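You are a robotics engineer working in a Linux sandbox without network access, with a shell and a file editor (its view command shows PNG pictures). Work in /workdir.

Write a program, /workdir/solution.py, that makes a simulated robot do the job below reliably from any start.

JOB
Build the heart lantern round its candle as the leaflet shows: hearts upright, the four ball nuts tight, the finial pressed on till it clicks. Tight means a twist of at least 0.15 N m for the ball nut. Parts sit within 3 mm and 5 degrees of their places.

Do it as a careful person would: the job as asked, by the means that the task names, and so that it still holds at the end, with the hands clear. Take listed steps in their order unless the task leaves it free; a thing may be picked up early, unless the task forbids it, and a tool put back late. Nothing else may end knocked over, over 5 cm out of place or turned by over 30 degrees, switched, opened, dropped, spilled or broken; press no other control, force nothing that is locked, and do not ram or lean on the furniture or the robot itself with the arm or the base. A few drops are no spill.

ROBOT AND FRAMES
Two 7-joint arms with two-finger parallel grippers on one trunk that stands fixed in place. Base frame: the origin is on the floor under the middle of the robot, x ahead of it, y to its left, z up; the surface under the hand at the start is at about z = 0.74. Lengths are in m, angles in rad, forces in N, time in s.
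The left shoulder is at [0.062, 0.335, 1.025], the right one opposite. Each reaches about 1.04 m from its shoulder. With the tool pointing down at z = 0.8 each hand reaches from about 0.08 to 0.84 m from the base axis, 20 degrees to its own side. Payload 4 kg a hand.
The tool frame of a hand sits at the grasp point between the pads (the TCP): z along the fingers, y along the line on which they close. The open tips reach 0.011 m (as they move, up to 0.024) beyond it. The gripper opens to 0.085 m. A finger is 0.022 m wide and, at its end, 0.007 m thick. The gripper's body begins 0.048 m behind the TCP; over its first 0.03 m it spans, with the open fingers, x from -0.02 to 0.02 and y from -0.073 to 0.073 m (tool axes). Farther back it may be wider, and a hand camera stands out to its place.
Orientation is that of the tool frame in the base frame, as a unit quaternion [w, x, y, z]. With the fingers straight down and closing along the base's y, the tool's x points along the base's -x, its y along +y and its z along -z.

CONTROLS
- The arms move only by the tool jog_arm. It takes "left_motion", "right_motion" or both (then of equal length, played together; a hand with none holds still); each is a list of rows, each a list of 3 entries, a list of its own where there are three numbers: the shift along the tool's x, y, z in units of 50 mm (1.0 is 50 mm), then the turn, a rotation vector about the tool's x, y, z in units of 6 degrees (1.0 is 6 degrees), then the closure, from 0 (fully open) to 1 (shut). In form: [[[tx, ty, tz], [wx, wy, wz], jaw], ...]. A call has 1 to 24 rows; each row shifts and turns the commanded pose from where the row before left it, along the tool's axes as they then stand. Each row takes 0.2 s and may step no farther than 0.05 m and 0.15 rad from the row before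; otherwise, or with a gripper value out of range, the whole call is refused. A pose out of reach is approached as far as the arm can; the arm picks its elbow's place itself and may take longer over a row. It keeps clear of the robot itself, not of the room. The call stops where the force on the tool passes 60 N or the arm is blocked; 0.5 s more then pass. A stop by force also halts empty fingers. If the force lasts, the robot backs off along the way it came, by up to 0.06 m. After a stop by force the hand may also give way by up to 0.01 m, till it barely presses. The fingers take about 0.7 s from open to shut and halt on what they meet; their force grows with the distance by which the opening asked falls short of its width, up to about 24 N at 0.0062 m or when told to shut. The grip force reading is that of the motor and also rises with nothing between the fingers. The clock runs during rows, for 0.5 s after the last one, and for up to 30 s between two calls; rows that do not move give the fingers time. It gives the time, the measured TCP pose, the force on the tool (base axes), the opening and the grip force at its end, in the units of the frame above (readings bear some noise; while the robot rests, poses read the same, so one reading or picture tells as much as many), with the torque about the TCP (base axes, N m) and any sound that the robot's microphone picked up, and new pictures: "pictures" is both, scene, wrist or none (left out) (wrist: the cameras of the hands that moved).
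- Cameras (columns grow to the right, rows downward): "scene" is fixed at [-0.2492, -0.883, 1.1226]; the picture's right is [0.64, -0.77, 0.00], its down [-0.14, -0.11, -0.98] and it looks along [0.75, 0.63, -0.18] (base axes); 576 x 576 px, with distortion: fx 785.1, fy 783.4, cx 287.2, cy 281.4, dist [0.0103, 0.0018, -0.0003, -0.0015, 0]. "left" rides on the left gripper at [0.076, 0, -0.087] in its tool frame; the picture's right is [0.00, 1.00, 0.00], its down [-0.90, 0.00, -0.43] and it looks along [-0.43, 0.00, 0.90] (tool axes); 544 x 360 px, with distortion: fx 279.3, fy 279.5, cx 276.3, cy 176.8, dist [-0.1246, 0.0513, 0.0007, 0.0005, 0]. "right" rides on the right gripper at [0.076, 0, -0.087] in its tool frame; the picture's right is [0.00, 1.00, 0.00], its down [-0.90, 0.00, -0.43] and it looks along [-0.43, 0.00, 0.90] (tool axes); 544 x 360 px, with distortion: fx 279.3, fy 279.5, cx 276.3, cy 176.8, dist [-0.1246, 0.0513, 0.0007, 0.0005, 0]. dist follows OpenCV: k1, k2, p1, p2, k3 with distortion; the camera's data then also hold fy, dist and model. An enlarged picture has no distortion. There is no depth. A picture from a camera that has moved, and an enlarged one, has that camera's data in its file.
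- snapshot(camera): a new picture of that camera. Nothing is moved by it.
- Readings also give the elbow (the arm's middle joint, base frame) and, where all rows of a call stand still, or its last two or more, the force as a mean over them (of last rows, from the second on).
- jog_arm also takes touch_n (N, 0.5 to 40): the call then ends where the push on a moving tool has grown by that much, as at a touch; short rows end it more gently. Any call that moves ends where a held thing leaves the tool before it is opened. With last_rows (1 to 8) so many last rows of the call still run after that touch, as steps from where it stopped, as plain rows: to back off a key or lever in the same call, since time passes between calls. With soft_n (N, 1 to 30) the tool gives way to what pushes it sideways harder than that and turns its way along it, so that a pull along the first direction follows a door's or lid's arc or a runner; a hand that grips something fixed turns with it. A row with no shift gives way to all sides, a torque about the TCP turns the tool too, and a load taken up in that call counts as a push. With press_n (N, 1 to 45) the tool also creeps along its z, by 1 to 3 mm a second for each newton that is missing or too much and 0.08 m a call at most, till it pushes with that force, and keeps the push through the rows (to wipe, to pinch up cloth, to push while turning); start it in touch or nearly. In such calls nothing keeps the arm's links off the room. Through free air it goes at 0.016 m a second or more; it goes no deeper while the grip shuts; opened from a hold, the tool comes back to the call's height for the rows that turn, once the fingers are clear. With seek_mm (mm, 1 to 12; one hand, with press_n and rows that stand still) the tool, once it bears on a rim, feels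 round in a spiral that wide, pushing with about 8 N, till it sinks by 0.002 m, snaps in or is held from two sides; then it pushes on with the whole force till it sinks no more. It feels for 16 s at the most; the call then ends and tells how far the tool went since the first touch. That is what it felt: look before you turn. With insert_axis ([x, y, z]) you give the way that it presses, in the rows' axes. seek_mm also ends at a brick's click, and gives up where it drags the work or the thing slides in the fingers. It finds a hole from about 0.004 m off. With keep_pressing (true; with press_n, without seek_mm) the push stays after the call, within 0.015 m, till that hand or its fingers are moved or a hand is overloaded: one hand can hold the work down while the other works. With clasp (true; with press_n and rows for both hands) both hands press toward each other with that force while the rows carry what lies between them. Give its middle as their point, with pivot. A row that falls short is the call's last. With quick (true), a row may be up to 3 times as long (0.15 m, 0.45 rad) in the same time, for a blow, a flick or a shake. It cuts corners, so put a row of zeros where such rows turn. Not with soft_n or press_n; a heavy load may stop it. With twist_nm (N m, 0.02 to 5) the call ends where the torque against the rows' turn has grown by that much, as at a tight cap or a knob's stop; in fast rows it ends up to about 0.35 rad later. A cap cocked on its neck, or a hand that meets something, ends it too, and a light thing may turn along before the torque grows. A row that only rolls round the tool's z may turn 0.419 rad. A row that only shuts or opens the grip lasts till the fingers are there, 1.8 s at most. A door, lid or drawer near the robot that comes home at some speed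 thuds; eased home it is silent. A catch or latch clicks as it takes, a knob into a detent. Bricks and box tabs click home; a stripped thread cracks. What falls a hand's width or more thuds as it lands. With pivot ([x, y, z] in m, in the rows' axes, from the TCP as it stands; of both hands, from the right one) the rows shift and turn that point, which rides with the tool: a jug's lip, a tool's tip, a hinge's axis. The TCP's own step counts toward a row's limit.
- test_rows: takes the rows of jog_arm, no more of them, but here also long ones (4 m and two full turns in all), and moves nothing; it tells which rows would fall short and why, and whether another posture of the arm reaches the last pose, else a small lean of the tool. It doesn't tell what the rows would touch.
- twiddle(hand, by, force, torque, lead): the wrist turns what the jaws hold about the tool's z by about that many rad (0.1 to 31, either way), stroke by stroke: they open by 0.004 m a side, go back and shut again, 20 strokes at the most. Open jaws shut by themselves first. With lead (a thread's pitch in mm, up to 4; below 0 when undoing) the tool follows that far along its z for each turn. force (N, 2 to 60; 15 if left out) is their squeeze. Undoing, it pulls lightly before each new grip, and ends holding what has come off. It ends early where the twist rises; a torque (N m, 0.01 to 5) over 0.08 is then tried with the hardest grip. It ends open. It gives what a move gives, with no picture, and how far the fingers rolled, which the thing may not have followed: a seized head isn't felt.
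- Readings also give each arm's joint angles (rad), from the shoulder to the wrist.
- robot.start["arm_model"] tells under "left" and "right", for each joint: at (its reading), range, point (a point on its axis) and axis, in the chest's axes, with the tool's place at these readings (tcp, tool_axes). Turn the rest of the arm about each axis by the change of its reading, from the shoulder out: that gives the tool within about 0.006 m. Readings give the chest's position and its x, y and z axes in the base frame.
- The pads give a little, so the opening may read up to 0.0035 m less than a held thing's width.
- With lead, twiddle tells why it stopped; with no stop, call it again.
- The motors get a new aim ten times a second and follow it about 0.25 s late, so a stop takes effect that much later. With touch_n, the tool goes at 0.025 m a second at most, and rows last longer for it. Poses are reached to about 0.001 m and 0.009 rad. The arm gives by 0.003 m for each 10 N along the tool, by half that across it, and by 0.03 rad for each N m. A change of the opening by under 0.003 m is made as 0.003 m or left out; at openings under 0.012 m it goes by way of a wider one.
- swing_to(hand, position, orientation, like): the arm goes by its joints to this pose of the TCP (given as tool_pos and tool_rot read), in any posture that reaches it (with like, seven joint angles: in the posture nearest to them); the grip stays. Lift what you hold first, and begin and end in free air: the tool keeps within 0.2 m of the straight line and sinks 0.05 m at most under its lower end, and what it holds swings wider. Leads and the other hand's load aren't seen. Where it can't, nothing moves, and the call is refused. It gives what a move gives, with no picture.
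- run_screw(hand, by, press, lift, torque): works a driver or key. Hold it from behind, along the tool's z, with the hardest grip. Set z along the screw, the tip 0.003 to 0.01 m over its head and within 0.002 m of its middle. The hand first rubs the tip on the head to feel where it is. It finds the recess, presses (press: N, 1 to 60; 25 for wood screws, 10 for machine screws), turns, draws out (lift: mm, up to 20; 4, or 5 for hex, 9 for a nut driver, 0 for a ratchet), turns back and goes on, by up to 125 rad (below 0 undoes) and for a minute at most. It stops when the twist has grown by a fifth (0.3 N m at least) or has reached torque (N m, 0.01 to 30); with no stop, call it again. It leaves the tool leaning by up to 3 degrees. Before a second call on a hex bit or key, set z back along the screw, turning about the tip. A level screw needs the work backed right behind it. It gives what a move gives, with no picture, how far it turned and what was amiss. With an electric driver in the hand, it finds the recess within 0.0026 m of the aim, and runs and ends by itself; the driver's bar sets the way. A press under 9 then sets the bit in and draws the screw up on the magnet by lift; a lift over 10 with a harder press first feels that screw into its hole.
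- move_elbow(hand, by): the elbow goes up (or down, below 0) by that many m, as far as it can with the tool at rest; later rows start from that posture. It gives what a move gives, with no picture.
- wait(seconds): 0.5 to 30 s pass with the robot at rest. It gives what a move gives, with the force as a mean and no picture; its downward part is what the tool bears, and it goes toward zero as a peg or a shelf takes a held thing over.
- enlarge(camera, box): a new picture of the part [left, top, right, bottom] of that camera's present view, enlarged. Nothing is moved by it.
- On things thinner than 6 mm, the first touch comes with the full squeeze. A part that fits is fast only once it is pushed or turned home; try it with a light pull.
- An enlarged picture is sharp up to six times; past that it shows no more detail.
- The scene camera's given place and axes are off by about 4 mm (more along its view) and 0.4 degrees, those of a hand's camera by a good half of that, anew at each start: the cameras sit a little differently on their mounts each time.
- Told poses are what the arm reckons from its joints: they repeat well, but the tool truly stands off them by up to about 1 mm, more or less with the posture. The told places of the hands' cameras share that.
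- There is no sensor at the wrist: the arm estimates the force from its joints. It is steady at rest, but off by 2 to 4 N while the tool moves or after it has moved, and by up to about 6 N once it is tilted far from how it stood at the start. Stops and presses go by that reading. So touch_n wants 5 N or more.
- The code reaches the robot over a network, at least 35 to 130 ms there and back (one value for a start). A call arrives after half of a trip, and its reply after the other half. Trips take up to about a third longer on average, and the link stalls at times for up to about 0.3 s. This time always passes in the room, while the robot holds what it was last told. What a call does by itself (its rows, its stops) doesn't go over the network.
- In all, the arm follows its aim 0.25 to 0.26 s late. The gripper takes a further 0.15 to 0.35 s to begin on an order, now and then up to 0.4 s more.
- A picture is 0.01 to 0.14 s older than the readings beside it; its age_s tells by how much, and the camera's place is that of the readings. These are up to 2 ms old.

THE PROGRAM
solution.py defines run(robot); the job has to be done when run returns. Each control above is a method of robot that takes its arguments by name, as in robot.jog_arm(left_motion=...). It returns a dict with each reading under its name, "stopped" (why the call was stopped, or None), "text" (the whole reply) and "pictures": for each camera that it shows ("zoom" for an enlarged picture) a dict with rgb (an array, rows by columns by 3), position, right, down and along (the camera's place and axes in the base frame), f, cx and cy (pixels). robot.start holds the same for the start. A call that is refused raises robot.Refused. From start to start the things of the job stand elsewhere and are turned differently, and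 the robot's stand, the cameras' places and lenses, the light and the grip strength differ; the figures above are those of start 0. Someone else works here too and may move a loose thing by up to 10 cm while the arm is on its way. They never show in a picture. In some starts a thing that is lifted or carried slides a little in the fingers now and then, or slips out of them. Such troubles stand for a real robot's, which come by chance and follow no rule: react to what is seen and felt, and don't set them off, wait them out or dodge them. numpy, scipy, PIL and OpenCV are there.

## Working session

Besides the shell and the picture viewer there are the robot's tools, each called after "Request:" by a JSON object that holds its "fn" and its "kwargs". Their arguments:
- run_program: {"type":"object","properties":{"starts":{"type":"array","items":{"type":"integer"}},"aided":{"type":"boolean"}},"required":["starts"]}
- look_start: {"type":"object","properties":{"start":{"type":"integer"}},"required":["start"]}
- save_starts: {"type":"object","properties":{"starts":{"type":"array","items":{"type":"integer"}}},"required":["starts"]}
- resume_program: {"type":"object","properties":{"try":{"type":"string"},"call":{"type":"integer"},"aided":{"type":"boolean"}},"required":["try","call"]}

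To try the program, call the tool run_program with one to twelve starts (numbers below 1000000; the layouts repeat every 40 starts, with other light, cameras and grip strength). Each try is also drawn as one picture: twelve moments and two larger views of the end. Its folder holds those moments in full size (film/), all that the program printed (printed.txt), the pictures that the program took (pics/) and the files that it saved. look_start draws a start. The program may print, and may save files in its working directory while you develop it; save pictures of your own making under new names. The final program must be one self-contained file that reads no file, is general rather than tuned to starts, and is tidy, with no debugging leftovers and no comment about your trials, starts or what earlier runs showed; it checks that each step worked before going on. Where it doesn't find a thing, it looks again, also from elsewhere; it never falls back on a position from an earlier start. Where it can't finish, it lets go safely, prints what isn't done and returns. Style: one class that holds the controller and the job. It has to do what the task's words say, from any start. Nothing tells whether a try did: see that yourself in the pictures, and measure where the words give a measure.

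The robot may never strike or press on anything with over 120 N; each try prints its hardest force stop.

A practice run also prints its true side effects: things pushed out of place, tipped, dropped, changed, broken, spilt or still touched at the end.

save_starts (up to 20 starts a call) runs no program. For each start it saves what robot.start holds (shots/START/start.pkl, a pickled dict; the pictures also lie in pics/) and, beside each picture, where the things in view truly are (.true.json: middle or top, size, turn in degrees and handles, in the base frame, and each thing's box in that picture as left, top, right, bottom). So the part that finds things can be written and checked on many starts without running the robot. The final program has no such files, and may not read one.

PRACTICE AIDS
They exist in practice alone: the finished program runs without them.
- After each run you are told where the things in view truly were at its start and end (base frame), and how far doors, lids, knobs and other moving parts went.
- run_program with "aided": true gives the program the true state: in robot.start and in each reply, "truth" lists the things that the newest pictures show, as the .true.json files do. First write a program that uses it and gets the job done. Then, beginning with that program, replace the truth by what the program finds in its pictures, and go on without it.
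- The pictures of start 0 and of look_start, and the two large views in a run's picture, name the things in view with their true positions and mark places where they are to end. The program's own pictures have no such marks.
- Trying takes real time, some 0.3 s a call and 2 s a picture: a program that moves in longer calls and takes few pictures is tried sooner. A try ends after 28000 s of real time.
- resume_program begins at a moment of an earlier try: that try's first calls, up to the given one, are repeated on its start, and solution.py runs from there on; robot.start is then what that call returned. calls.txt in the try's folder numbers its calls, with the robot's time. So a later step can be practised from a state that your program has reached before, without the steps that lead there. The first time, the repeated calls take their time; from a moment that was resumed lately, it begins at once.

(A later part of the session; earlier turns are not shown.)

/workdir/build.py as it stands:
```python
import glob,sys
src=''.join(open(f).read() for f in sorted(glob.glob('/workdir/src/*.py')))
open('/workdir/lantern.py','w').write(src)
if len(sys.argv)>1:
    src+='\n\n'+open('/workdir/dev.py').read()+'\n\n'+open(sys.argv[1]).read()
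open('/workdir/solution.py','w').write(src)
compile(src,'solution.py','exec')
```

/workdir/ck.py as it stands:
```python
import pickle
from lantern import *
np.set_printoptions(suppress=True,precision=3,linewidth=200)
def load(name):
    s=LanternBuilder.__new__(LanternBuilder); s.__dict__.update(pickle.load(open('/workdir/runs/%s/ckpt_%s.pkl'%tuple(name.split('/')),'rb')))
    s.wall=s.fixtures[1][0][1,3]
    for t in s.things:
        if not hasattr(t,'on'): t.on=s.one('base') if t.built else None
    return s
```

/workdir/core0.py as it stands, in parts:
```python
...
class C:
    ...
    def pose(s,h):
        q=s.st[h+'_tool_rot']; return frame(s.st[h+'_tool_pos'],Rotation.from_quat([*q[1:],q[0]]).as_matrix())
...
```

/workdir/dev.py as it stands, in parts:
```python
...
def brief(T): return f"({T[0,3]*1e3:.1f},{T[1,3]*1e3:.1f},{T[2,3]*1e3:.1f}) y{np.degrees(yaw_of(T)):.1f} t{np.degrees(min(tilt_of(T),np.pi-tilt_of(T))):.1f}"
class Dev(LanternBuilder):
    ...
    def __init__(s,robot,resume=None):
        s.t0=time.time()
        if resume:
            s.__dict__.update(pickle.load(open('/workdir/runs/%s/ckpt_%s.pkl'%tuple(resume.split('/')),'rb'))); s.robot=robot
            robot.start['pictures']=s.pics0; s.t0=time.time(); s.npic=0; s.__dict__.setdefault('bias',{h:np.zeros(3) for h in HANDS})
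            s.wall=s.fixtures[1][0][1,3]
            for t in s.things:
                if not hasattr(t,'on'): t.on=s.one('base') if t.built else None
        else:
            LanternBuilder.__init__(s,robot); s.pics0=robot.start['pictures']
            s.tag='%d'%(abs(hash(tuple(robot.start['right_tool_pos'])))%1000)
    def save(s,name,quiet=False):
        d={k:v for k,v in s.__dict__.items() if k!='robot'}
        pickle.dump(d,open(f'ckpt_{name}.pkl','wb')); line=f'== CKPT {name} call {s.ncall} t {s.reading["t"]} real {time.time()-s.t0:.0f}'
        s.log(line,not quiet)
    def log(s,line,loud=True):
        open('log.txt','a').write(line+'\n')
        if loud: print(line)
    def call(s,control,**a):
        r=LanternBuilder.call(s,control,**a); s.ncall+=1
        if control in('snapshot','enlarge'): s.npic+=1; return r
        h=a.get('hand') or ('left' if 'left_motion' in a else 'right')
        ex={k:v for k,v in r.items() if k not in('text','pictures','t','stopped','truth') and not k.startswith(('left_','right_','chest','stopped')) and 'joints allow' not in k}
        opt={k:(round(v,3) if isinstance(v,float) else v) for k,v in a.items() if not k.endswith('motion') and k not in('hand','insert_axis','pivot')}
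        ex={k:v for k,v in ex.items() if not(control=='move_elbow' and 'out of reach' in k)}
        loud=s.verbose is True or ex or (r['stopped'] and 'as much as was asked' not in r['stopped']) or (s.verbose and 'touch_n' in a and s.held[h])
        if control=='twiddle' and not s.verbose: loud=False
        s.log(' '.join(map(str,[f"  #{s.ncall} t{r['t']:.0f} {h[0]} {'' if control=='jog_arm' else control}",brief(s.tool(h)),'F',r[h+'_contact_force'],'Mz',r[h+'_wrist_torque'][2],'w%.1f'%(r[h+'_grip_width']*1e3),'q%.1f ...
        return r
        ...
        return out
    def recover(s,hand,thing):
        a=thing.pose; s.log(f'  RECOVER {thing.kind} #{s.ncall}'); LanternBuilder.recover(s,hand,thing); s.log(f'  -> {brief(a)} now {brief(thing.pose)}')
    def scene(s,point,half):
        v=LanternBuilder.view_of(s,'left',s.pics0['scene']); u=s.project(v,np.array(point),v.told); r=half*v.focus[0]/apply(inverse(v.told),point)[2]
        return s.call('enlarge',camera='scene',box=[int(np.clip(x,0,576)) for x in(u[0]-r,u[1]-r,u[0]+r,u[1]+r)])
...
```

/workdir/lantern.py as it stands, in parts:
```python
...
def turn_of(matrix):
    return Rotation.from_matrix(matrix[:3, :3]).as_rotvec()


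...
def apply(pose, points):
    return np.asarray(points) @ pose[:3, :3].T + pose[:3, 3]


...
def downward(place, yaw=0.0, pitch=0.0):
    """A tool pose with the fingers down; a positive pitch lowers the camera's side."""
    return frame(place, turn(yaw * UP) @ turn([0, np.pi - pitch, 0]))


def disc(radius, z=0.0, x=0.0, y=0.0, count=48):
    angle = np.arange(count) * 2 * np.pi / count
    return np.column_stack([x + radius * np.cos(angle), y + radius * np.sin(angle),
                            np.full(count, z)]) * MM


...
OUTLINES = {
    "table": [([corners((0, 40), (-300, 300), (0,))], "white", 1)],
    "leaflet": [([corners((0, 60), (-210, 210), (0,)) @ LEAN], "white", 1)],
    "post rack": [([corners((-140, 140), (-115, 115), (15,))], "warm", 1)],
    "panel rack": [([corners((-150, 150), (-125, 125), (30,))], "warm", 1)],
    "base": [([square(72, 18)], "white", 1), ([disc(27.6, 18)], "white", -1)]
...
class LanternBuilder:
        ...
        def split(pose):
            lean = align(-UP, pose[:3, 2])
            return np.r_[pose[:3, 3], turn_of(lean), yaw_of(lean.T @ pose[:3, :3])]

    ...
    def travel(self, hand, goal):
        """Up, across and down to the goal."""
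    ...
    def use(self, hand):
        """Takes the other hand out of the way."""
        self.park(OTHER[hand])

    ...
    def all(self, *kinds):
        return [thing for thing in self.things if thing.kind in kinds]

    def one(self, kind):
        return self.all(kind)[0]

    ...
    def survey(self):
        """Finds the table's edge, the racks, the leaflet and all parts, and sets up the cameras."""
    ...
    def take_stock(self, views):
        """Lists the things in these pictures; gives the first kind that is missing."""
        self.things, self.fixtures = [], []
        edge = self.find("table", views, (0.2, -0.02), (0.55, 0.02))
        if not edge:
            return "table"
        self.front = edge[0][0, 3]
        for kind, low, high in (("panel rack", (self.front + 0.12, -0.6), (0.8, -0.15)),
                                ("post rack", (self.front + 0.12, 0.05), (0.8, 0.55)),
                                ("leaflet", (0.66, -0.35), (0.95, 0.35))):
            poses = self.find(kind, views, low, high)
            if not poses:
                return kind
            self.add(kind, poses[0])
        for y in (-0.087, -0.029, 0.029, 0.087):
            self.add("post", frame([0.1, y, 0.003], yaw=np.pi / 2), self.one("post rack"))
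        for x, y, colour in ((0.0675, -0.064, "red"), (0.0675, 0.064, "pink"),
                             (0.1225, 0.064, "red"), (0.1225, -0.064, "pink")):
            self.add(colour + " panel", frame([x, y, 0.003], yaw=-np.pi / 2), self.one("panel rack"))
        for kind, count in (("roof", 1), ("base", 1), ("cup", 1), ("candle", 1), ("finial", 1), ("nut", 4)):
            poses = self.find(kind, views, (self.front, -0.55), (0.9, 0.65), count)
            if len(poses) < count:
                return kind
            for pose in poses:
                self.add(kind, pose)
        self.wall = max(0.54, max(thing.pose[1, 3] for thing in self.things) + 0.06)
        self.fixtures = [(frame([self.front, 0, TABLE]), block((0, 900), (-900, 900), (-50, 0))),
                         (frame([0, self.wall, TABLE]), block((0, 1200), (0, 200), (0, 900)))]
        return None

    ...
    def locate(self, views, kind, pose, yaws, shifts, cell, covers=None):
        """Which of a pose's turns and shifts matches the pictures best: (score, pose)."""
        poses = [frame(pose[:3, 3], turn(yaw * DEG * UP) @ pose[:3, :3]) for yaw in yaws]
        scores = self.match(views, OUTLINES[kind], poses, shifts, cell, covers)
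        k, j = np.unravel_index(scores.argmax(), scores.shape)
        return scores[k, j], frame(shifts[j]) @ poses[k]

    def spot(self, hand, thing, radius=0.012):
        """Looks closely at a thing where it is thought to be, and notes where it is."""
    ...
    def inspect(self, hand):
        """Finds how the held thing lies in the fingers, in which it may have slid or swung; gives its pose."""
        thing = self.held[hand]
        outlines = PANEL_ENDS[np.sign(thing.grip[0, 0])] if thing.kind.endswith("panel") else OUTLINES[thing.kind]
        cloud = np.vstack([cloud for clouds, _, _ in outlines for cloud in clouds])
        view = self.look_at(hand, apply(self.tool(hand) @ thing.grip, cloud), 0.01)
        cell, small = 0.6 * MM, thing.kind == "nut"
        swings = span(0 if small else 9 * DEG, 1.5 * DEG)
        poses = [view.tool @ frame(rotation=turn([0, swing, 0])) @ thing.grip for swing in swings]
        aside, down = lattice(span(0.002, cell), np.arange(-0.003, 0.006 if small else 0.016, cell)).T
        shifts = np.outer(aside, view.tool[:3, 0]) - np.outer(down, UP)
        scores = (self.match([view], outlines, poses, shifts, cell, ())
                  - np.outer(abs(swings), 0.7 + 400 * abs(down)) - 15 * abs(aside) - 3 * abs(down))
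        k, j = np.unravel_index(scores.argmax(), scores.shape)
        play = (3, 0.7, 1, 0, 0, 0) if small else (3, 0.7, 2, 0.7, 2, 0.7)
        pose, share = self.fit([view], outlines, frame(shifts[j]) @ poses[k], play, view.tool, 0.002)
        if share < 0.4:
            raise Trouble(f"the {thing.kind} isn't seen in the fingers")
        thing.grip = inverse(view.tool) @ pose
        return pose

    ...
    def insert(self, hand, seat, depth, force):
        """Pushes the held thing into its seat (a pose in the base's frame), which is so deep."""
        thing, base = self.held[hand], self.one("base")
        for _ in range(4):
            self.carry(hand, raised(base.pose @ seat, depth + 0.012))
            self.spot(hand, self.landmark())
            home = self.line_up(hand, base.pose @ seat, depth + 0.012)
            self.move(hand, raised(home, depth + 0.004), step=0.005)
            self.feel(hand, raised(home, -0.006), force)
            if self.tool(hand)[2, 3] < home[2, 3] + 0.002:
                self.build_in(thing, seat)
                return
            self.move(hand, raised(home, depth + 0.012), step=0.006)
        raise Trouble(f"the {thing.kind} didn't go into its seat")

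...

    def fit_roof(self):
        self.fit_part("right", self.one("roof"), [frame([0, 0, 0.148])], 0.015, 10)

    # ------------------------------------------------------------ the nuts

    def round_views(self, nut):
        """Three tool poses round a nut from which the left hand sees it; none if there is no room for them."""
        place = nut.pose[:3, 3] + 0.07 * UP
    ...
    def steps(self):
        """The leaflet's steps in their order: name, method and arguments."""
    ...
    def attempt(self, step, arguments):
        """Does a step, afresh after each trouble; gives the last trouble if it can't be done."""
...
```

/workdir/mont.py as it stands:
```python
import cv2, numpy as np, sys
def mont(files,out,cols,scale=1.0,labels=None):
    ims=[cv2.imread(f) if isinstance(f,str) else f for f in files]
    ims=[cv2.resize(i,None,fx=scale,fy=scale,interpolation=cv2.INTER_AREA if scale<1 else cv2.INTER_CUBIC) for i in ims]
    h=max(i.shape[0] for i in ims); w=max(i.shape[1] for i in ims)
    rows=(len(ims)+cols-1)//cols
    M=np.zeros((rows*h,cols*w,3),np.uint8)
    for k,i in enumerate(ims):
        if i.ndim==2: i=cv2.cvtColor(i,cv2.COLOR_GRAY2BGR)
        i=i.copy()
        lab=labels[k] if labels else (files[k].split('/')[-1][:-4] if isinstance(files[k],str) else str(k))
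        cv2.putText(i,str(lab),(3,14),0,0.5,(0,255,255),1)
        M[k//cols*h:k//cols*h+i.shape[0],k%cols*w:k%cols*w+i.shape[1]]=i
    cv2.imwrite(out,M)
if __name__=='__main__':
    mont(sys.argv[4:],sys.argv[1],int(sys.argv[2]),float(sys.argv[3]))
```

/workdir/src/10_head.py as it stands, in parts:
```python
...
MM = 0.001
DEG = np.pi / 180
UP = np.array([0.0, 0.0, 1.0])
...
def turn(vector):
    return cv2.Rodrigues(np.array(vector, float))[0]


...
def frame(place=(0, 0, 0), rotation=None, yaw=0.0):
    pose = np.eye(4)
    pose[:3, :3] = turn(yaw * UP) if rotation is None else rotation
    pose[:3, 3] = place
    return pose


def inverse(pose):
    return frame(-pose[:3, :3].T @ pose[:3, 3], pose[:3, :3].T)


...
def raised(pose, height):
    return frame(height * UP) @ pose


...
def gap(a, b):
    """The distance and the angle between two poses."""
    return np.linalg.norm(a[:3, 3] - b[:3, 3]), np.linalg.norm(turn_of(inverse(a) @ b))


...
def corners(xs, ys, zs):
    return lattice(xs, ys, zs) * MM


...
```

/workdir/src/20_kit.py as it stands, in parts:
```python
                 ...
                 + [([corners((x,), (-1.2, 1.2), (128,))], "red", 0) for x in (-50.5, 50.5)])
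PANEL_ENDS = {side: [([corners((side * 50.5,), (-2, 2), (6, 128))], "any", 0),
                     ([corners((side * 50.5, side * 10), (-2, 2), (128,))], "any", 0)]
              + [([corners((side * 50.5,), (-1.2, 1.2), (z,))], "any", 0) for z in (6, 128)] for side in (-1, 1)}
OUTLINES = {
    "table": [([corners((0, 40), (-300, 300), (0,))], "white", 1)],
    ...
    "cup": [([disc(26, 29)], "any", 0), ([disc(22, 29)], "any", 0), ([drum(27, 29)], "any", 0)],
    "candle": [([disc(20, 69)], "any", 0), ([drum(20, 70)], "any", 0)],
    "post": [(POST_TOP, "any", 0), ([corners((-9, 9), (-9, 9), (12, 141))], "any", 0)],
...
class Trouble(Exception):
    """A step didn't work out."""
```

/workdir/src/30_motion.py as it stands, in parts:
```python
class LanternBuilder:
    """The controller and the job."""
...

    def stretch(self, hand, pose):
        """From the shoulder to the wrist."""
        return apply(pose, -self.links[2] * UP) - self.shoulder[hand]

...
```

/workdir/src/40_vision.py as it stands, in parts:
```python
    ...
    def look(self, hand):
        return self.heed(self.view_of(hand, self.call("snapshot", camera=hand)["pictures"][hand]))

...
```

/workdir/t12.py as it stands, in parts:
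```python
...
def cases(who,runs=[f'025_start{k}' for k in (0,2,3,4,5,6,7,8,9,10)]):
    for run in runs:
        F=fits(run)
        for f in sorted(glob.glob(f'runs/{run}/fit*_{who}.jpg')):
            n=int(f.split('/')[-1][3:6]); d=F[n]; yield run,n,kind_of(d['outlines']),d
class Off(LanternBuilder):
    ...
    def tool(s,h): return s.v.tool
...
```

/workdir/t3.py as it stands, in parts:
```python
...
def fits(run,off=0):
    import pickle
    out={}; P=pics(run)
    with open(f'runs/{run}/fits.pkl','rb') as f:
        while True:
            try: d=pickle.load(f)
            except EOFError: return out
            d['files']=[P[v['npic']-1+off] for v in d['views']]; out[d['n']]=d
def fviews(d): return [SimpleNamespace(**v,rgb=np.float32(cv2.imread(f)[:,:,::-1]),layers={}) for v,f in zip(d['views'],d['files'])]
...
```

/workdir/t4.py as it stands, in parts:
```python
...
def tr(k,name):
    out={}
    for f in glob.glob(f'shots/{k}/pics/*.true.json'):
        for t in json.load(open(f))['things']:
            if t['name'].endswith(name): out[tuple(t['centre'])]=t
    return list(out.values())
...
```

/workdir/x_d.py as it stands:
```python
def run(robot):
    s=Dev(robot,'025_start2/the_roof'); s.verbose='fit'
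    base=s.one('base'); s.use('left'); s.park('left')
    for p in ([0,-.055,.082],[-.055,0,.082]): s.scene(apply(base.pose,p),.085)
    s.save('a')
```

```bash
cd /workdir && grep -n "fit44" -B3 -A6 runs/025_start3/log.txt | cut -c1-170; grep "sight" runs/025_start3/log.txt | cut -c1-100 | tail -5; cat sv.py; cat > t13.py <<'E'
from t12 import *
seen={}
for run,n,kind,d in cases('inspect'):
    if kind is None or d['out'][1]<.5: continue
    v=fviews(d)[0]; T=d['out'][0]
    if kind.startswith('end'): kind='red panel'
    for slide,sw in ((0,0),(5,0),(11,0),(0,5),(0,-5)):
        if kind=='nut' and (sw or slide>5): continue
        s=Off(v,()); g=frame(rotation=turn([0,sw*DEG,0]))@inverse(v.tool)@raised(T,slide*MM)
        s.held[v.hand]=SimpleNamespace(kind=kind,grip=g)
        try: s.inspect(v.hand)
        except Trouble: pass
        p,q=s.q; e=v.tool[:3,:3].T@(p-T)[:3,3]*1e3
        seen.setdefault((kind,'swing' if sw else 'slide' if slide else 'none'),[]).append((abs(e[0])+abs(e[2])/3,'%s/%d s%d,%d: q%.2f x%.1f z%.1f a%.1f'%(run[9:],n,slide,sw,q,e[0],e[2],gap(p,T)[1]/DEG)))
for k,v in seen.items(): print(k,len(v),sum(x[0]>.7 for x in v),' | '.join(x[1] for x in sorted(v)[::-1][:5]))
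E
time python3 t13.py
```

```text
292-  #289 t443 r  (540.9,-233.0,973.0) y-8.0 t0.5 F [-1.3, 0.0, -3.8] Mz -0.05 w40.0 q0.2,-0.2   
293-  #290 t445 r  (499.4,-1.0,972.2) y-0.8 t0.5 F [-0.8, -0.5, -3.0] Mz -0.01 w40.0 q0.2,-0.6   
294-  #291 t446 r  (499.3,-1.1,952.8) y-0.8 t0.5 F [-0.4, 0.5, -1.8] Mz 0.03 w40.0 q0.2,-0.6   
295:  fit44 sight #292 (499.6,-1.4,740.0) y-0.5 t0.0 d [-0.4  0.   0. ] q1.00
296-  fit45 inspect #293 (499.5,-1.5,915.1) y-0.6 t0.3 d [-0.3 -0.4  0.1] q0.99
297-  #294 t448 r  (499.4,-1.1,943.8) y-0.8 t0.6 F [-2.0, 1.1, -0.3] Mz 0.07 w40.0 q0.2,-0.6   
298-  #295 t450 r  (500.3,-0.8,926.1) y-0.8 t0.5 F [-1.0, -1.6, 0.6] Mz 0.06 w40.0 q0.2,-0.6 {'touch_n': 10} STOP 6: touch 
299-  #296 t451 r  (499.6,-1.9,926.1) y-0.7 t0.5 F [-0.5, -2.4, -0.2] Mz 0.06 w58.0 q0.2,-0.6   
300-  #297 t452 r  (499.5,-0.9,976.2) y-0.8 t0.5 F [0.1, 0.1, -1.2] Mz -0.11 w58.5 q0.2,-0.6   
301-== CKPT the_roof call 297 t 452.2 real 1074
  fit32 sight #219 (499.8,-1.7,740.0) y-0.5 t0.0 d [-0.5 -1.5  0. ] q1.00
  fit35 sight #237 (500.0,-1.6,740.0) y-0.6 t0.0 d [0.2 0.1 0. ] q1.00
  fit38 sight #256 (499.5,-1.6,740.0) y-0.5 t0.0 d [-0.5  0.   0. ] q1.00
  fit41 sight #274 (500.0,-1.4,740.0) y-0.6 t0.0 d [0.5 0.2 0. ] q0.98
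  fit44 sight #292 (499.6,-1.4,740.0) y-0.5 t0.0 d [-0.4  0.   0. ] q1.00
import pickle,sys,numpy as np,cv2,glob
from lantern import *
def load(k):
    f=glob.glob(f'/workdir/runs/*_start{k}/survey.pkl')[-1]
    V=pickle.load(open(f,'rb'))
    for v in V: v.rgb=v.rgb.astype(np.float32); v.layers={}
    return V
if __name__=='__main__':
    rows=[]
    for k in sys.argv[1:]:
        V=load(k); ims=[v.rgb[:,:,::-1].astype(np.uint8) for v in V]
        rows.append(np.hstack([ims[2],ims[3],ims[4]])); rows.append(np.hstack([ims[1],ims[0],0*ims[0]]))
    cv2.imwrite('v/a.png',np.vstack(rows))
('finial', 'none') 6 0 0/6 s0,0: q0.70 x-0.0 z0.1 a0.3 | 10/6 s0,0: q0.73 x-0.0 z0.1 a0.2 | 5/6 s0,0: q0.85 x-0.1 z0.0 a0.3 | 7/6 s0,0: q0.75 x-0.0 z0.1 a0.1 | 8/6 s0,0: q0.74 x0.0 z-0.0 a0.2
('finial', 'slide') 12 0 9/8 s11,0: q0.77 x0.1 z-0.1 a0.2 | 10/6 s5,0: q0.73 x-0.0 z0.1 a0.2 | 7/6 s5,0: q0.76 x-0.0 z0.1 a0.1 | 0/6 s5,0: q0.71 x0.0 z-0.0 a0.2 | 0/6 s11,0: q0.71 x0.0 z-0.0 a0.2
('finial', 'swing') 12 1 5/6 s0,-5: q0.83 x-0.7 z1.1 a1.2 | 10/6 s0,-5: q0.77 x-0.2 z0.2 a0.5 | 7/6 s0,-5: q0.77 x-0.1 z0.1 a0.2 | 9/8 s0,5: q0.77 x0.1 z-0.1 a0.3 | 0/6 s0,-5: q0.73 x-0.1 z0.0 a0.3
('nut', 'none') 6 0 3/9 s0,0: q0.92 x0.2 z-0.3 a0.0 | 4/8 s0,0: q0.91 x0.1 z-0.2 a0.0 | 0/8 s0,0: q0.88 x0.1 z-0.2 a0.0 | 10/10 s0,0: q0.84 x-0.1 z0.1 a0.0 | 3/6 s0,0: q0.94 x0.1 z-0.1 a0.0
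('nut', 'slide') 6 0 3/6 s5,0: q0.93 x0.2 z-0.3 a0.0 | 0/8 s5,0: q0.87 x0.2 z-0.2 a0.0 | 4/8 s5,0: q0.91 x0.1 z-0.2 a0.0 | 3/9 s5,0: q0.92 x0.1 z-0.2 a0.0 | 4/6 s5,0: q0.88 x0.1 z-0.2 a0.0
('cup', 'none') 10 0 9/15 s0,0: q0.97 x-0.1 z0.1 a0.1 | 4/12 s0,0: q0.96 x-0.1 z0.1 a0.0 | 6/8 s0,0: q0.96 x-0.0 z0.0 a0.0 | 5/10 s0,0: q0.98 x0.0 z-0.0 a0.0 | 2/10 s0,0: q0.96 x0.0 z-0.0 a0.1
('cup', 'slide') 20 0 9/15 s5,0: q0.97 x-0.1 z0.1 a0.1 | 9/15 s11,0: q0.97 x-0.1 z0.1 a0.1 | 4/12 s11,0: q0.96 x-0.1 z0.1 a0.0 | 4/12 s5,0: q0.96 x-0.1 z0.1 a0.0 | 6/8 s11,0: q0.96 x-0.0 z0.0 a0.0
('cup', 'swing') 20 0 9/15 s0,-5: q0.97 x-0.1 z0.1 a0.1 | 4/12 s0,-5: q0.96 x-0.1 z0.1 a0.1 | 9/15 s0,5: q0.97 x-0.1 z0.1 a0.1 | 4/12 s0,5: q0.96 x-0.1 z0.1 a0.0 | 6/8 s0,-5: q0.97 x-0.0 z0.0 a0.0
('candle', 'none') 11 6 4/15 s0,0: q0.94 x-0.4 z2.2 a2.5 | 2/6 s0,0: q0.97 x-0.4 z1.7 a1.7 | 4/16 s0,0: q0.91 x-0.3 z1.7 a2.0 | 9/19 s0,0: q0.96 x-0.3 z1.6 a1.8 | 2/13 s0,0: q0.92 x-0.3 z1.5 a1.6
('candle', 'slide') 22 13 10/17 s11,0: q0.74 x2.0 z-6.5 a0.5 | 4/16 s11,0: q0.62 x1.9 z-6.0 a0.2 | 3/17 s11,0: q0.68 x1.6 z-5.0 a0.2 | 7/13 s11,0: q0.64 x0.9 z-2.8 a0.7 | 9/19 s11,0: q0.63 x0.8 z-2.3 a0.8
('candle', 'swing') 22 14 4/15 s0,5: q0.93 x-0.4 z2.2 a2.5 | 4/15 s0,-5: q0.94 x-0.4 z2.2 a2.5 | 2/6 s0,5: q0.97 x-0.4 z1.7 a1.7 | 2/6 s0,-5: q0.96 x-0.4 z1.7 a1.7 | 3/16 s0,5: q0.97 x-0.3 z1.6 a1.7
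('post', 'none') 30 1 3/20 s0,0: q0.86 x-0.4 z1.0 a0.4 | 4/19 s0,0: q0.94 x0.2 z-0.0 a0.1 | 3/23 s0,0: q0.85 x-0.1 z0.3 a0.1 | 3/29 s0,0: q0.82 x-0.1 z0.3 a0.1 | 7/22 s0,0: q0.85 x0.1 z-0.2 a0.5
('post', 'slide') 60 3 10/20 s5,0: q0.89 x-0.4 z1.2 a0.2 | 3/20 s5,0: q0.86 x-0.4 z1.1 a0.4 | 3/20 s11,0: q0.86 x-0.4 z1.1 a0.4 | 3/23 s5,0: q0.86 x-0.1 z0.2 a0.1 | 3/23 s11,0: q0.86 x-0.1 z0.2 a0.1
('post', 'swing') 60 3 7/16 s0,-5: q0.85 x-1.1 z-2.1 a1.1 | 9/25 s0,5: q0.84 x1.5 z0.5 a0.8 | 4/22 s0,5: q0.82 x1.3 z0.8 a0.8 | 3/20 s0,-5: q0.85 x-0.4 z0.8 a0.4 | 3/20 s0,5: q0.85 x-0.4 z0.7 a0.5
('red panel', 'none') 17 0 4/34 s0,0: q0.80 x0.1 z-0.6 a0.2 | 10/33 s0,0: q0.85 x0.0 z-0.7 a0.1 | 4/31 s0,0: q0.82 x0.1 z-0.4 a0.0 | 4/37 s0,0: q0.98 x0.0 z-0.4 a0.0 | 7/35 s0,0: q0.95 x0.0 z-0.3 a0.0
('red panel', 'slide') 34 17 2/31 s11,0: q1.00 x6.2 z-9.9 a3.9 | 4/34 s11,0: q0.89 x5.8 z-10.5 a3.7 | 10/33 s11,0: q0.94 x4.4 z-9.7 a3.0 | 4/34 s5,0: q0.92 x5.1 z-5.1 a3.6 | 4/31 s5,0: q0.81 x4.3 z-4.2 a2.8
('red panel', 'swing') 34 24 3/42 s0,5: q0.98 x7.5 z10.8 a4.4 | 4/37 s0,5: q0.98 x5.9 z9.9 a3.7 | 2/40 s0,5: q0.92 x6.6 z7.9 a3.6 | 3/33 s0,5: q0.90 x6.0 z7.9 a3.4 | 4/31 s0,5: q0.94 x8.1 z-0.2 a5.5
('roof', 'none') 4 0 7/41 s0,0: q0.96 x-0.0 z-0.0 a0.0 | 4/43 s0,0: q1.00 x-0.0 z-0.0 a0.1 | 3/45 s0,0: q0.99 x0.0 z0.0 a0.1 | 2/43 s0,0: q1.00 x0.0 z-0.0 a0.0
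('roof', 'slide') 8 0 7/41 s11,0: q0.96 x-0.0 z-0.0 a0.0 | 7/41 s5,0: q0.96 x-0.0 z-0.0 a0.0 | 4/43 s5,0: q1.00 x-0.0 z-0.0 a0.1 | 4/43 s11,0: q1.00 x-0.0 z-0.0 a0.1 | 2/43 s5,0: q1.00 x0.0 z0.0 a0.0
('roof', 'swing') 8 0 7/41 s0,-5: q0.96 x-0.0 z-0.0 a0.0 | 4/43 s0,-5: q1.00 x-0.0 z-0.0 a0.1 | 4/43 s0,5: q1.00 x-0.0 z-0.0 a0.1 | 2/43 s0,5: q1.00 x0.0 z0.0 a0.0 | 7/41 s0,5: q0.96 x-0.0 z-0.0 a0.0
real	0m56.659s
user	0m55.516s
sys	0m1.508s
```

```bash
cd /workdir && python3 mont.py v/a.png 2 1 runs/025_start2/fit031_inspect.jpg runs/025_start3/fit042_inspect.jpg runs/025_start4/fit015_inspect.jpg runs/025_start3/fit044_sight.jpg
```

```text
(no output)
```

View /workdir/v/a.png

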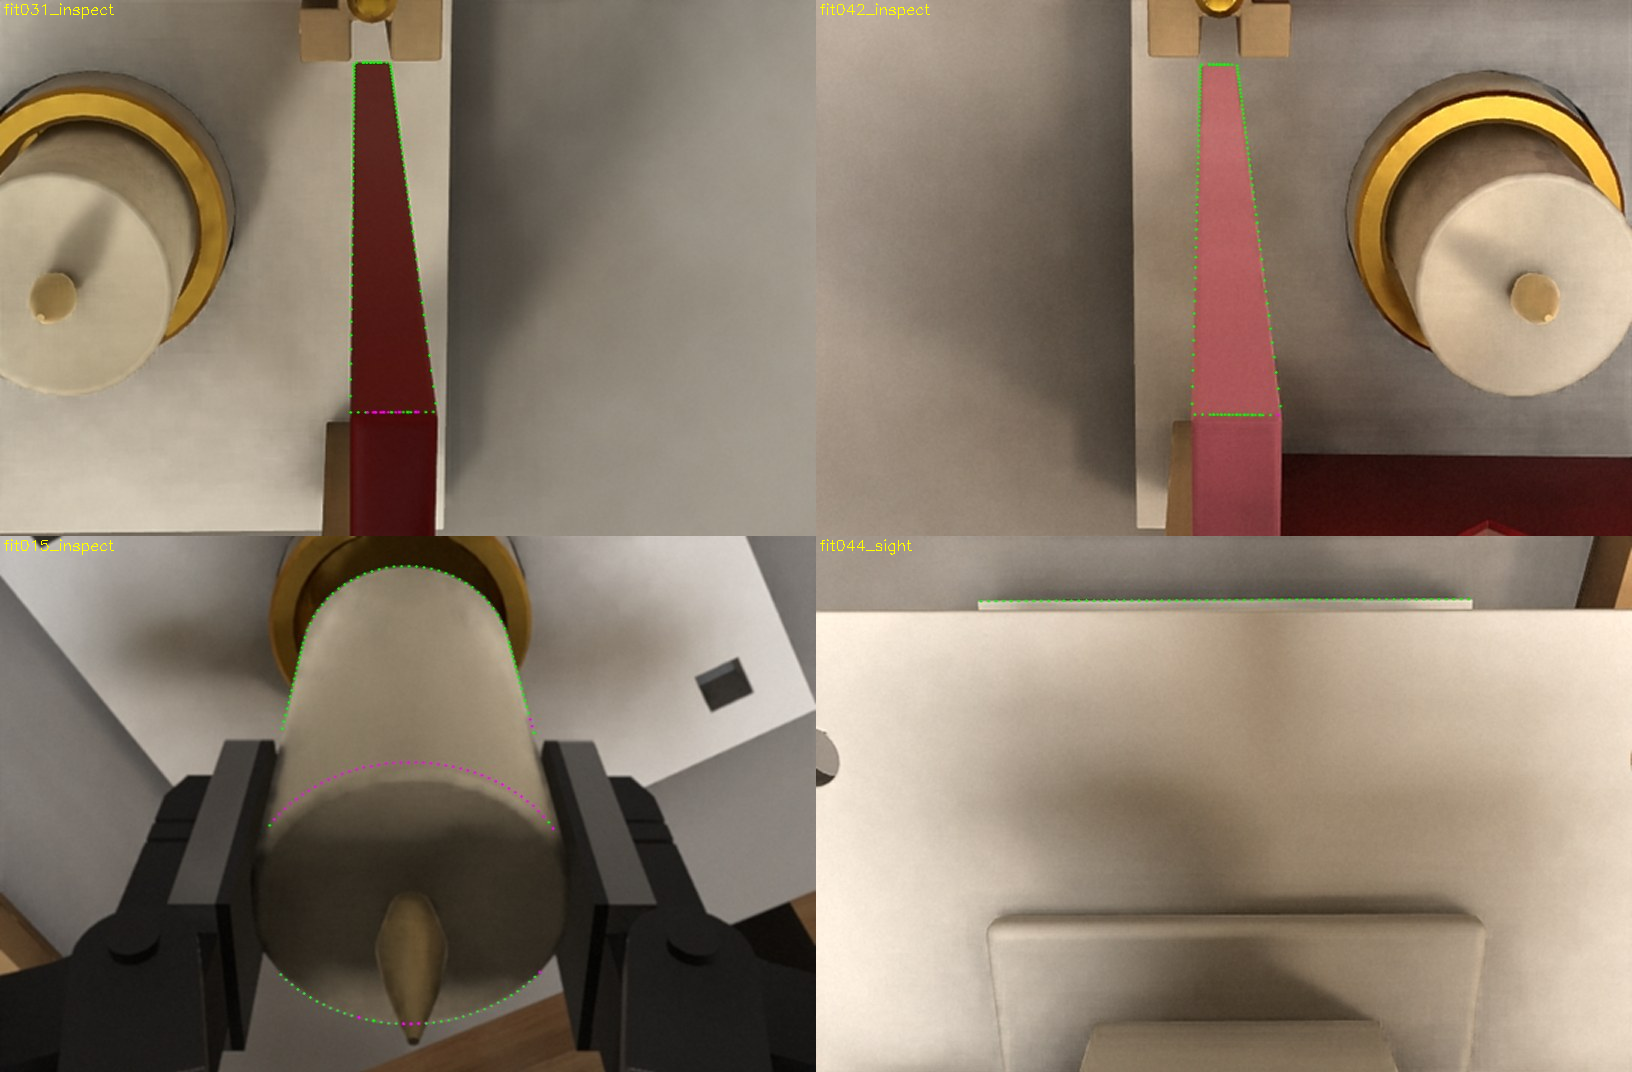

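```bash
cd /workdir && cat > ed.py <<'E'
import re
def sub(f,a,b,n=1):
    s=open(f).read(); assert s.count(a)>=1,(f,a)
    if n==1: assert s.count(a)==1,(f,a,s.count(a))
    open(f,'w').write(s.replace(a,b))
def between(f,a,b,new):
    s=open(f).read(); i=s.index(a); j=s.index(b,i) if b else len(s); open(f,'w').write(s[:i]+new+s[j:])
H,K,M,V,F,G,J,T,R=['/workdir/src/%s.py'%n for n in '10_head 20_kit 30_motion 40_vision 50_find 60_handle 70_job 80_top 90_run'.split()]
E
python3 - <<'E'
from ed import *
sub(G,'apply(self.tool(hand) @ thing.grip, cloud), 0.01)','apply(self.tool(hand) @ thing.grip, cloud), 0.014)')
sub(F,'''        k, j = np.unravel_index(scores.argmax(), scores.shape)
        return scores[k, j], frame(shifts[j]) @ poses[k]''','''        liking = scores - 0.002 / cell * np.linalg.norm(shifts, axis=1) * (covers is not None)
        k, j = np.unravel_index(liking.argmax(), scores.shape)
        return scores[k, j], frame(shifts[j]) @ poses[k]''')
sub(J,'''    def fit_roof(self):
''','''    def fit_roof(self):
        base = self.one("base")
        if not self.held["right"]:
            self.use("right")
            self.travel("right", downward(apply(base.pose, [0.02, -0.08, 0.2]), np.pi))
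            self.spot("right", base)
''')
sub('t13.py',"v=fviews(d)[0]; T=","v=fviews(d)[0]; v.rgb=cv2.copyMakeBorder(v.rgb,120,120,60,60,cv2.BORDER_REPLICATE); v.middle=v.middle+(60,120); T=")
sub('t13.py',"if kind is None or","if kind is None or not kind.startswith(tuple(sys.argv[1:]) or '') or")
E
python3 build.py; python3 t13.py end; cat > t14.py <<'E'
from t12 import *
import lantern
C=[x for x in cases('inspect') if x[2]=='candle']; D=[x for x in cases('spot') if x[2]=='candle' and x[3]['out'][1]>.6 or x[:2] in(('025_start0',13),('025_start5',11))]
for r,z in ((20,69),(19.5,69.5),(19,70),(18.5,70),(18,70)):
    OUTLINES['candle'][0]=([disc(r,z)],'any',0); a=[]; b=[]
    for run,n,kind,d in C:
        v=fviews(d)[0]; s=Off(v,()); s.held[v.hand]=SimpleNamespace(kind=kind,grip=inverse(v.tool)@d['pose']); s.inspect(v.hand); p,q=s.q
        e=inverse(v.tool)@p@inverse(d['pose'])@v.tool; a.append([*e[[0,2],3]*1e3,turn_of(e)[1]/DEG,q])
    for run,n,kind,d in D:
        v=fviews(d)[0]; s=Off(v,d['covers']); t=SimpleNamespace(kind=kind,pose=d['pose'],on=None,lost=False); s.spot(v.hand,t); b.append([(v.tool[:3,:3].T@(t.pose-d['out'][0])[:3,3])[0]*1e3,s.sc[0],s.q[1]])
    print(r,z,np.round(np.mean(a,0),2),np.round(np.std(a,0),2),np.round(np.median(b,0),2),np.round(np.min(b,0)[1:],2))
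E
python3 t14.py
```

```text
('red panel', 'none') 17 1 4/34 s0,0: q0.84 x0.3 z-1.8 a0.4 | 4/31 s0,0: q0.84 x0.2 z-1.4 a0.2 | 7/35 s0,0: q0.95 x0.1 z-1.2 a0.1 | 4/37 s0,0: q0.97 x0.1 z-1.1 a0.1 | 10/33 s0,0: q0.88 x0.1 z-1.1 a0.1
('red panel', 'slide') 34 4 4/34 s11,0: q0.84 x0.3 z-2.0 a0.4 | 10/33 s11,0: q0.86 x0.2 z-2.2 a0.2 | 10/33 s5,0: q0.86 x0.2 z-2.2 a0.2 | 4/34 s5,0: q0.84 x0.3 z-1.6 a0.3 | 4/31 s5,0: q0.84 x0.2 z-1.5 a0.2
('red panel', 'swing') 34 22 7/29 s0,-5: q0.95 x6.1 z1.3 a2.6 | 7/29 s0,5: q0.95 x6.1 z1.2 a2.6 | 3/42 s0,5: q0.98 x6.0 z0.8 a2.5 | 7/38 s0,5: q0.97 x5.8 z0.6 a2.4 | 2/37 s0,5: q0.95 x5.1 z1.5 a2.2
20 69 [-1.31  1.31  0.91  0.94] [1.13 1.15 0.89 0.02] [0.   0.87 0.94] [0.81 0.89]
19.5 69.5 [-0.96  1.05  0.65  0.95] [0.37 0.73 0.34 0.02] [-0.04  0.87  0.87] [0.83 0.81]
19 70 [ 0.16  0.31 -0.2   0.95] [0.38 0.74 0.34 0.02] [-0.13  0.84  0.9 ] [0.77 0.83]
18.5 70 [ 1.07 -0.55 -0.84  0.92] [0.41 0.75 0.36 0.03] [-0.01  0.73  0.72] [0.68 0.64]
18 70 [ 1.77 -1.01 -1.38  0.79] [0.41 0.72 0.36 0.04] [-0.03  0.62  0.57] [0.58 0.54]
```

```bash
cd /workdir && python3 - <<'E'
from ed import *
sub(K,'"candle": [([disc(20, 69)], "any", 0)','"candle": [([disc(19, 70)], "any", 0)')
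between(K,'PANEL_ENDS =','OUTLINES = {','''PANEL_ENDS = {side: [([corners((side * 50.5, side * 10), (-2, 2), (6, 128))], "red", 1),
                     ([corners((side * 50.5,), (-1.2, 1.2), (6,))], "red", 0),
                     ([corners((side * 50.5,), (-1.2, 1.2), (128,))], "any", 0)] for side in (-1, 1)}
''')
E
python3 build.py; python3 t13.py end; cat > t15.py <<'E'
from t4 import *
import time
for k in range(20):
    V=sv.load(k); s=LanternBuilder.__new__(LanternBuilder); s.held={'left':None,'right':None}; t0=time.time()
    m=s.take_stock(V); line=f'{k} {m} {time.time()-t0:.0f}s'
    for kind in('candle','cup','finial','nut'):
        T=tr(k,kind)
        e=[min([np.linalg.norm(t.pose[:2,3]-x['centre'][:2]) for x in T] or [9])*1e3 for t in s.all(kind)]
        line+=f' {kind} {np.round(e).astype(int)}'
    print(line)
E
python3 t15.py
```

```text
('red panel', 'none') 17 0 4/31 s0,0: q0.93 x0.1 z-0.7 a0.2 | 10/33 s0,0: q0.94 x0.0 z-0.9 a0.1 | 2/40 s0,0: q1.00 x0.1 z-0.7 a0.1 | 4/34 s0,0: q0.93 x0.1 z-0.5 a0.2 | 4/40 s0,0: q0.99 x0.1 z-0.6 a0.1
('red panel', 'slide') 34 0 4/40 s11,0: q0.99 x0.1 z-1.4 a0.1 | 4/31 s5,0: q0.93 x0.1 z-0.8 a0.2 | 10/33 s5,0: q0.94 x0.0 z-1.0 a0.1 | 10/33 s11,0: q0.94 x0.0 z-1.0 a0.1 | 2/40 s5,0: q1.00 x0.1 z-0.8 a0.1
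('red panel', 'swing') 34 4 2/40 s0,-5: q1.00 x0.2 z-2.0 a0.2 | 7/38 s0,-5: q0.99 x0.2 z-2.0 a0.3 | 4/40 s0,-5: q0.99 x0.2 z-1.9 a0.2 | 3/42 s0,-5: q1.00 x0.2 z-1.9 a0.3 | 7/35 s0,-5: q0.98 x0.2 z-1.6 a0.2
0 None 6s candle [1] cup [3] finial [9000] nut [0 4 1 2]Traceback (most recent call last):
  File "/workdir/t15.py", line 4, in <module>
    V=sv.load(k); s=LanternBuilder.__new__(LanternBuilder); s.held={'left':None,'right':None}; t0=time.time()
  File "/workdir/sv.py", line 4, in load
    f=glob.glob(f'/workdir/runs/*_start{k}/survey.pkl')[-1]
      ~~~~~~~~~~~~~~~~~~~~~~~~~~~~~~~~~~~~~~~~~~~~~~~~~^^^^
IndexError: list index out of range
```

```bash
cd /workdir && python3 - <<'E'
from ed import *
sub(G,'if self.tool(hand)[2, 3] < home[2, 3] + 0.002:','if self.tool(hand)[2, 3] < home[2, 3] + 0.003:')
sub('t15.py',"    V=sv.load(k);","""    if glob.glob(f'runs/*_start{k}/survey.pkl'): V=sv.load(k)
    elif glob.glob(f'runs/025_start{k}'): V=fviews(fits(f'025_start{k}')[3])
    else: continue
   """)
sub(F,'''                return kind
            for pose in poses:''','''                return kind
            for pose in poses:''')
E
python3 build.py; python3 t15.py
```

```text
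0 None 5s candle [1] cup [3] finial [9000] nut [0 4 1 2]
2 None 5s candle [4] cup [3] finial [9000] nut [4 4 4 5]
3 None 5s candle [2] cup [1] finial [9000] nut [1 2 4 3]
4 None 5s candle [1] cup [1] finial [9000] nut [2 2 2 3]
5 None 5s candle [1] cup [1] finial [9000] nut [2 2 0 2]
6 None 5s candle [1] cup [1] finial [9000] nut [1 1 1 2]
7 None 5s candle [2] cup [2] finial [9000] nut [1 2 0 2]
8 None 5s candle [2] cup [3] finial [9000] nut [2 4 3 3]
9 None 5s candle [5] cup [4] finial [9000] nut [3 3 2 3]
10 None 6s candle [2] cup [2] finial [9000] nut [3 1 4 2]
11 None 6s candle [5] cup [4] finial [9000] nut [4 5 4 4]
13 None 6s candle [1] cup [2] finial [9000] nut [3 1 2 2]
16 None 5s candle [1] cup [1] finial [9000] nut [3 2 3 5]
19 None 6s candle [4] cup [3] finial [9000] nut [2 1 2 1]
```

```bash
cd /workdir && python3 - <<'E'
from ed import *
D='dev.py'
sub(D,"""                if not hasattr(t,'on'): t.on=s.one('base') if t.built else None
""","""                if not hasattr(t,'on'): t.on=s.one('base') if t.built else None
                if not hasattr(t,'lost'): t.lost=False; t.built|=t.kind=='base' and hasattr(s,'site')
""")
sub(D,"""        s.t0=time.time()
        if resume:""","""        s.t0=time.time(); Dev.me=s
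        if resume:""")
sub(D,"""        r=LanternBuilder.call(s,control,**a); s.ncall+=1
""","""        try: r=LanternBuilder.call(s,control,**a)
        except s.robot.Refused as e: s.log(f'  REFUSED {control} {str(e)[:200]}'); raise
        s.ncall+=1
""")
between(D,"    def recover(","    def scene(","""    def recover(s,thing):
        a=thing.pose; n=s.ncall; LanternBuilder.recover(s,thing); s.log(f'  RECOVERED {thing.kind} #{n}-{s.ncall} {brief(a)} -> {brief(thing.pose)}')
    def locate(s,views,kind,*a):
        out=LanternBuilder.locate(s,views,kind,*a); s.log(f'  locate {kind} {out[0]:.2f} {brief(out[1])}',s.verbose and len(views)>1); return out
    def regroup(s):
        s.ntr=getattr(s,'ntr',0)+1; s.call('snapshot',camera='scene'); s.npic+=0; s.save(f'trouble{s.ntr}',quiet=True); LanternBuilder.regroup(s)
""")
between(D,"def stretch(",None,"""def _init(e,*a):
    Exception.__init__(e,*a); s=Dev.me; s.log(f'  TROUBLE #{s.ncall} {a[0]} | '+'>'.join([f.name for f in traceback.extract_stack()][:-1][-5:]))
Trouble.__init__=_init
def stretch(s,first,last):
    names=[x[0] for x in s.steps()]
    for name,step,*a in s.steps()[names.index(first):names.index(last)+1]:
        if s.attempt(step,a):
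            print('GAVE UP in',name); s.call('snapshot',camera='scene'); s.look('left'); s.look('right'); s.save('trouble'); return False
        s.save(name.replace(' ','_'),quiet=True)
    return True
""")
open('x_d.py','w').write('''def run(robot):
    s=Dev(robot,'025_start6/trouble'); s.verbose='fit'
    t=s.held['left']; t.pose,t.lost,t.on,s.held['left']=s.aim['left']@t.grip,True,None,None
    s.regroup(); stretch(s,'post 3','post 3'); s.save('a')
''')
E
sed -i 's/for t in s.things:/for t in s.things:\n        t.__dict__.setdefault("lost",False)/' ck.py; python3 build.py x_d.py
```

```text
Traceback (most recent call last):
  File "<stdin>", line 22, in <module>
  File "/workdir/ed.py", line 7, in between
    s=open(f).read(); i=s.index(a); j=s.index(b,i) if b else len(s); open(f,'w').write(s[:i]+new+s[j:])
                        ~~~~~~~^^^
ValueError: substring not found
```

Request:
{"fn": "resume_program", "kwargs": {"try": "025_start6", "call": 138}}

```text
start 6: the program crashed; ended at 225 s after 2 calls; force stops 0; side effects: none; picture: runs/026_start6/film.png
truly, at the start (base frame, m): lantern base middle [0.51, 0.057, 0.749], turned 44.0 degrees; corner post middle [0.645, 0.437, 0.821], turned -90.0 degrees; red heart panel middle [0.662, -0.22, 0.807], turned -80.0 degrees; corner post middle [0.645, 0.379, 0.821], turned -90.0 degrees; pink heart panel middle [0.684, -0.346, 0.807], turned -80.0 degrees; corner post middle [0.645, 0.321, 0.821], turned -90.0 degrees; red heart panel middle [0.63, -0.356, 0.807], turned -80.0 degrees; corner post middle [0.645, 0.263, 0.821], turned -90.0 degrees; pink heart panel middle [0.608, -0.23, 0.807], turned -80.0 degrees; gold candle cup middle [0.55, 0.35, 0.769], turned -90.0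 degrees; battery pillar candle middle [0.55, 0.43, 0.799], turned -90.0 degrees; lantern roof middle [0.489, -0.315, 0.787], turned -80.0 degrees; ball nut middle [0.383, 0.436, 0.751], turned -144.0 degrees; ball nut middle [0.639, 0.487, 0.751], turned 93.0 degrees; ball nut middle [0.37, 0.164, 0.751], turned 129.0 degrees; ball nut middle [0.494, 0.399, 0.766], turned 67.0 degrees
truly, at the end (base frame, m): lantern base middle [0.491, 0.01, 0.749], turned 90.0 degrees; corner post middle [0.645, 0.437, 0.821], turned -90.0 degrees; red heart panel middle [0.662, -0.22, 0.807], turned -80.0 degrees; corner post middle [0.573, 0.151, 0.818], turned -23.0 degrees; pink heart panel middle [0.684, -0.346, 0.807], turned -80.0 degrees; corner post middle [0.545, -0.045, 0.824], turned -90.0 degrees; red heart panel middle [0.63, -0.356, 0.807], turned -80.0 degrees; corner post middle [0.436, -0.045, 0.824], turned -180.0 degrees; pink heart panel middle [0.608, -0.23, 0.807], turned -80.0 degrees; gold candle cup middle [0.492, 0.01, 0.759], turned 180.0 degrees; battery pillar candle middle [0.492, 0.01, 0.793], turned -150.0 degrees; lantern roof middle [0.489, -0.315, 0.787], turned -80.0 degrees; ball nut middle [0.383, 0.436, 0.751], turned -144.0 degrees; ball nut middle [0.639, 0.487, 0.751], turned 93.0 degrees; ball nut middle [0.37, 0.164, 0.751], turned 129.0 degrees; ball nut middle [0.494, 0.399, 0.766], turned 67.0 degrees
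Traceback (most recent call last):
  File "solution.py", line 1527, in run
    base=s.one('base'); s.use('left'); s.park('left')
                                       ~~~~~~^^^^^^^^
  File "solution.py", line 510, in park
    self.travel(hand, downward([0.45, 1.15 * self.shoulder[hand][1], 1.08], np.pi))
    ~~~~~~~~~~~^^^^^^^^^^^^^^^^^^^^^^^^^^^^^^^^^^^^^^^^^^^^^^^^^^^^^^^^^^^^^^^^^^^^
  File "solution.py", line 497, in travel
    raise Trouble(f"the {hand} hand didn't get to its place")
<run_path>.Trouble: the left hand didn't get to its place
```

```bash
cd /workdir && cat >> dev.py <<'E'
def _init(e,*a):
    Exception.__init__(e,*a); s=Dev.me; s.log(f'  TROUBLE #{s.ncall} {a[0]} | '+'>'.join([f.name for f in traceback.extract_stack()][:-1][-5:]))
Trouble.__init__=_init
def stretch(s,first,last):
    names=[x[0] for x in s.steps()]
    for name,step,*a in s.steps()[names.index(first):names.index(last)+1]:
        if s.attempt(step,a):
            print('GAVE UP in',name); s.call('snapshot',camera='scene'); s.look('left'); s.look('right'); s.save('trouble'); return False
        s.save(name.replace(' ','_'),quiet=True)
    return True
E
cat > x_c.py <<'E'
def run(robot):
    s=Dev(robot); s.verbose=False
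    stretch(s,'finding the parts','the roof'); s.save('end')
E
cat > x_d.py <<'E'
def run(robot):
    s=Dev(robot,'025_start6/trouble'); s.verbose='fit'
    t=s.held['left']; t.pose,t.lost,t.on,s.held['left']=s.aim['left']@t.grip,True,None,None
    s.regroup(); stretch(s,'post 3','post 3'); s.save('a')
E
python3 build.py x_d.py && grep -c "def regroup" solution.py
```

```text
2
```

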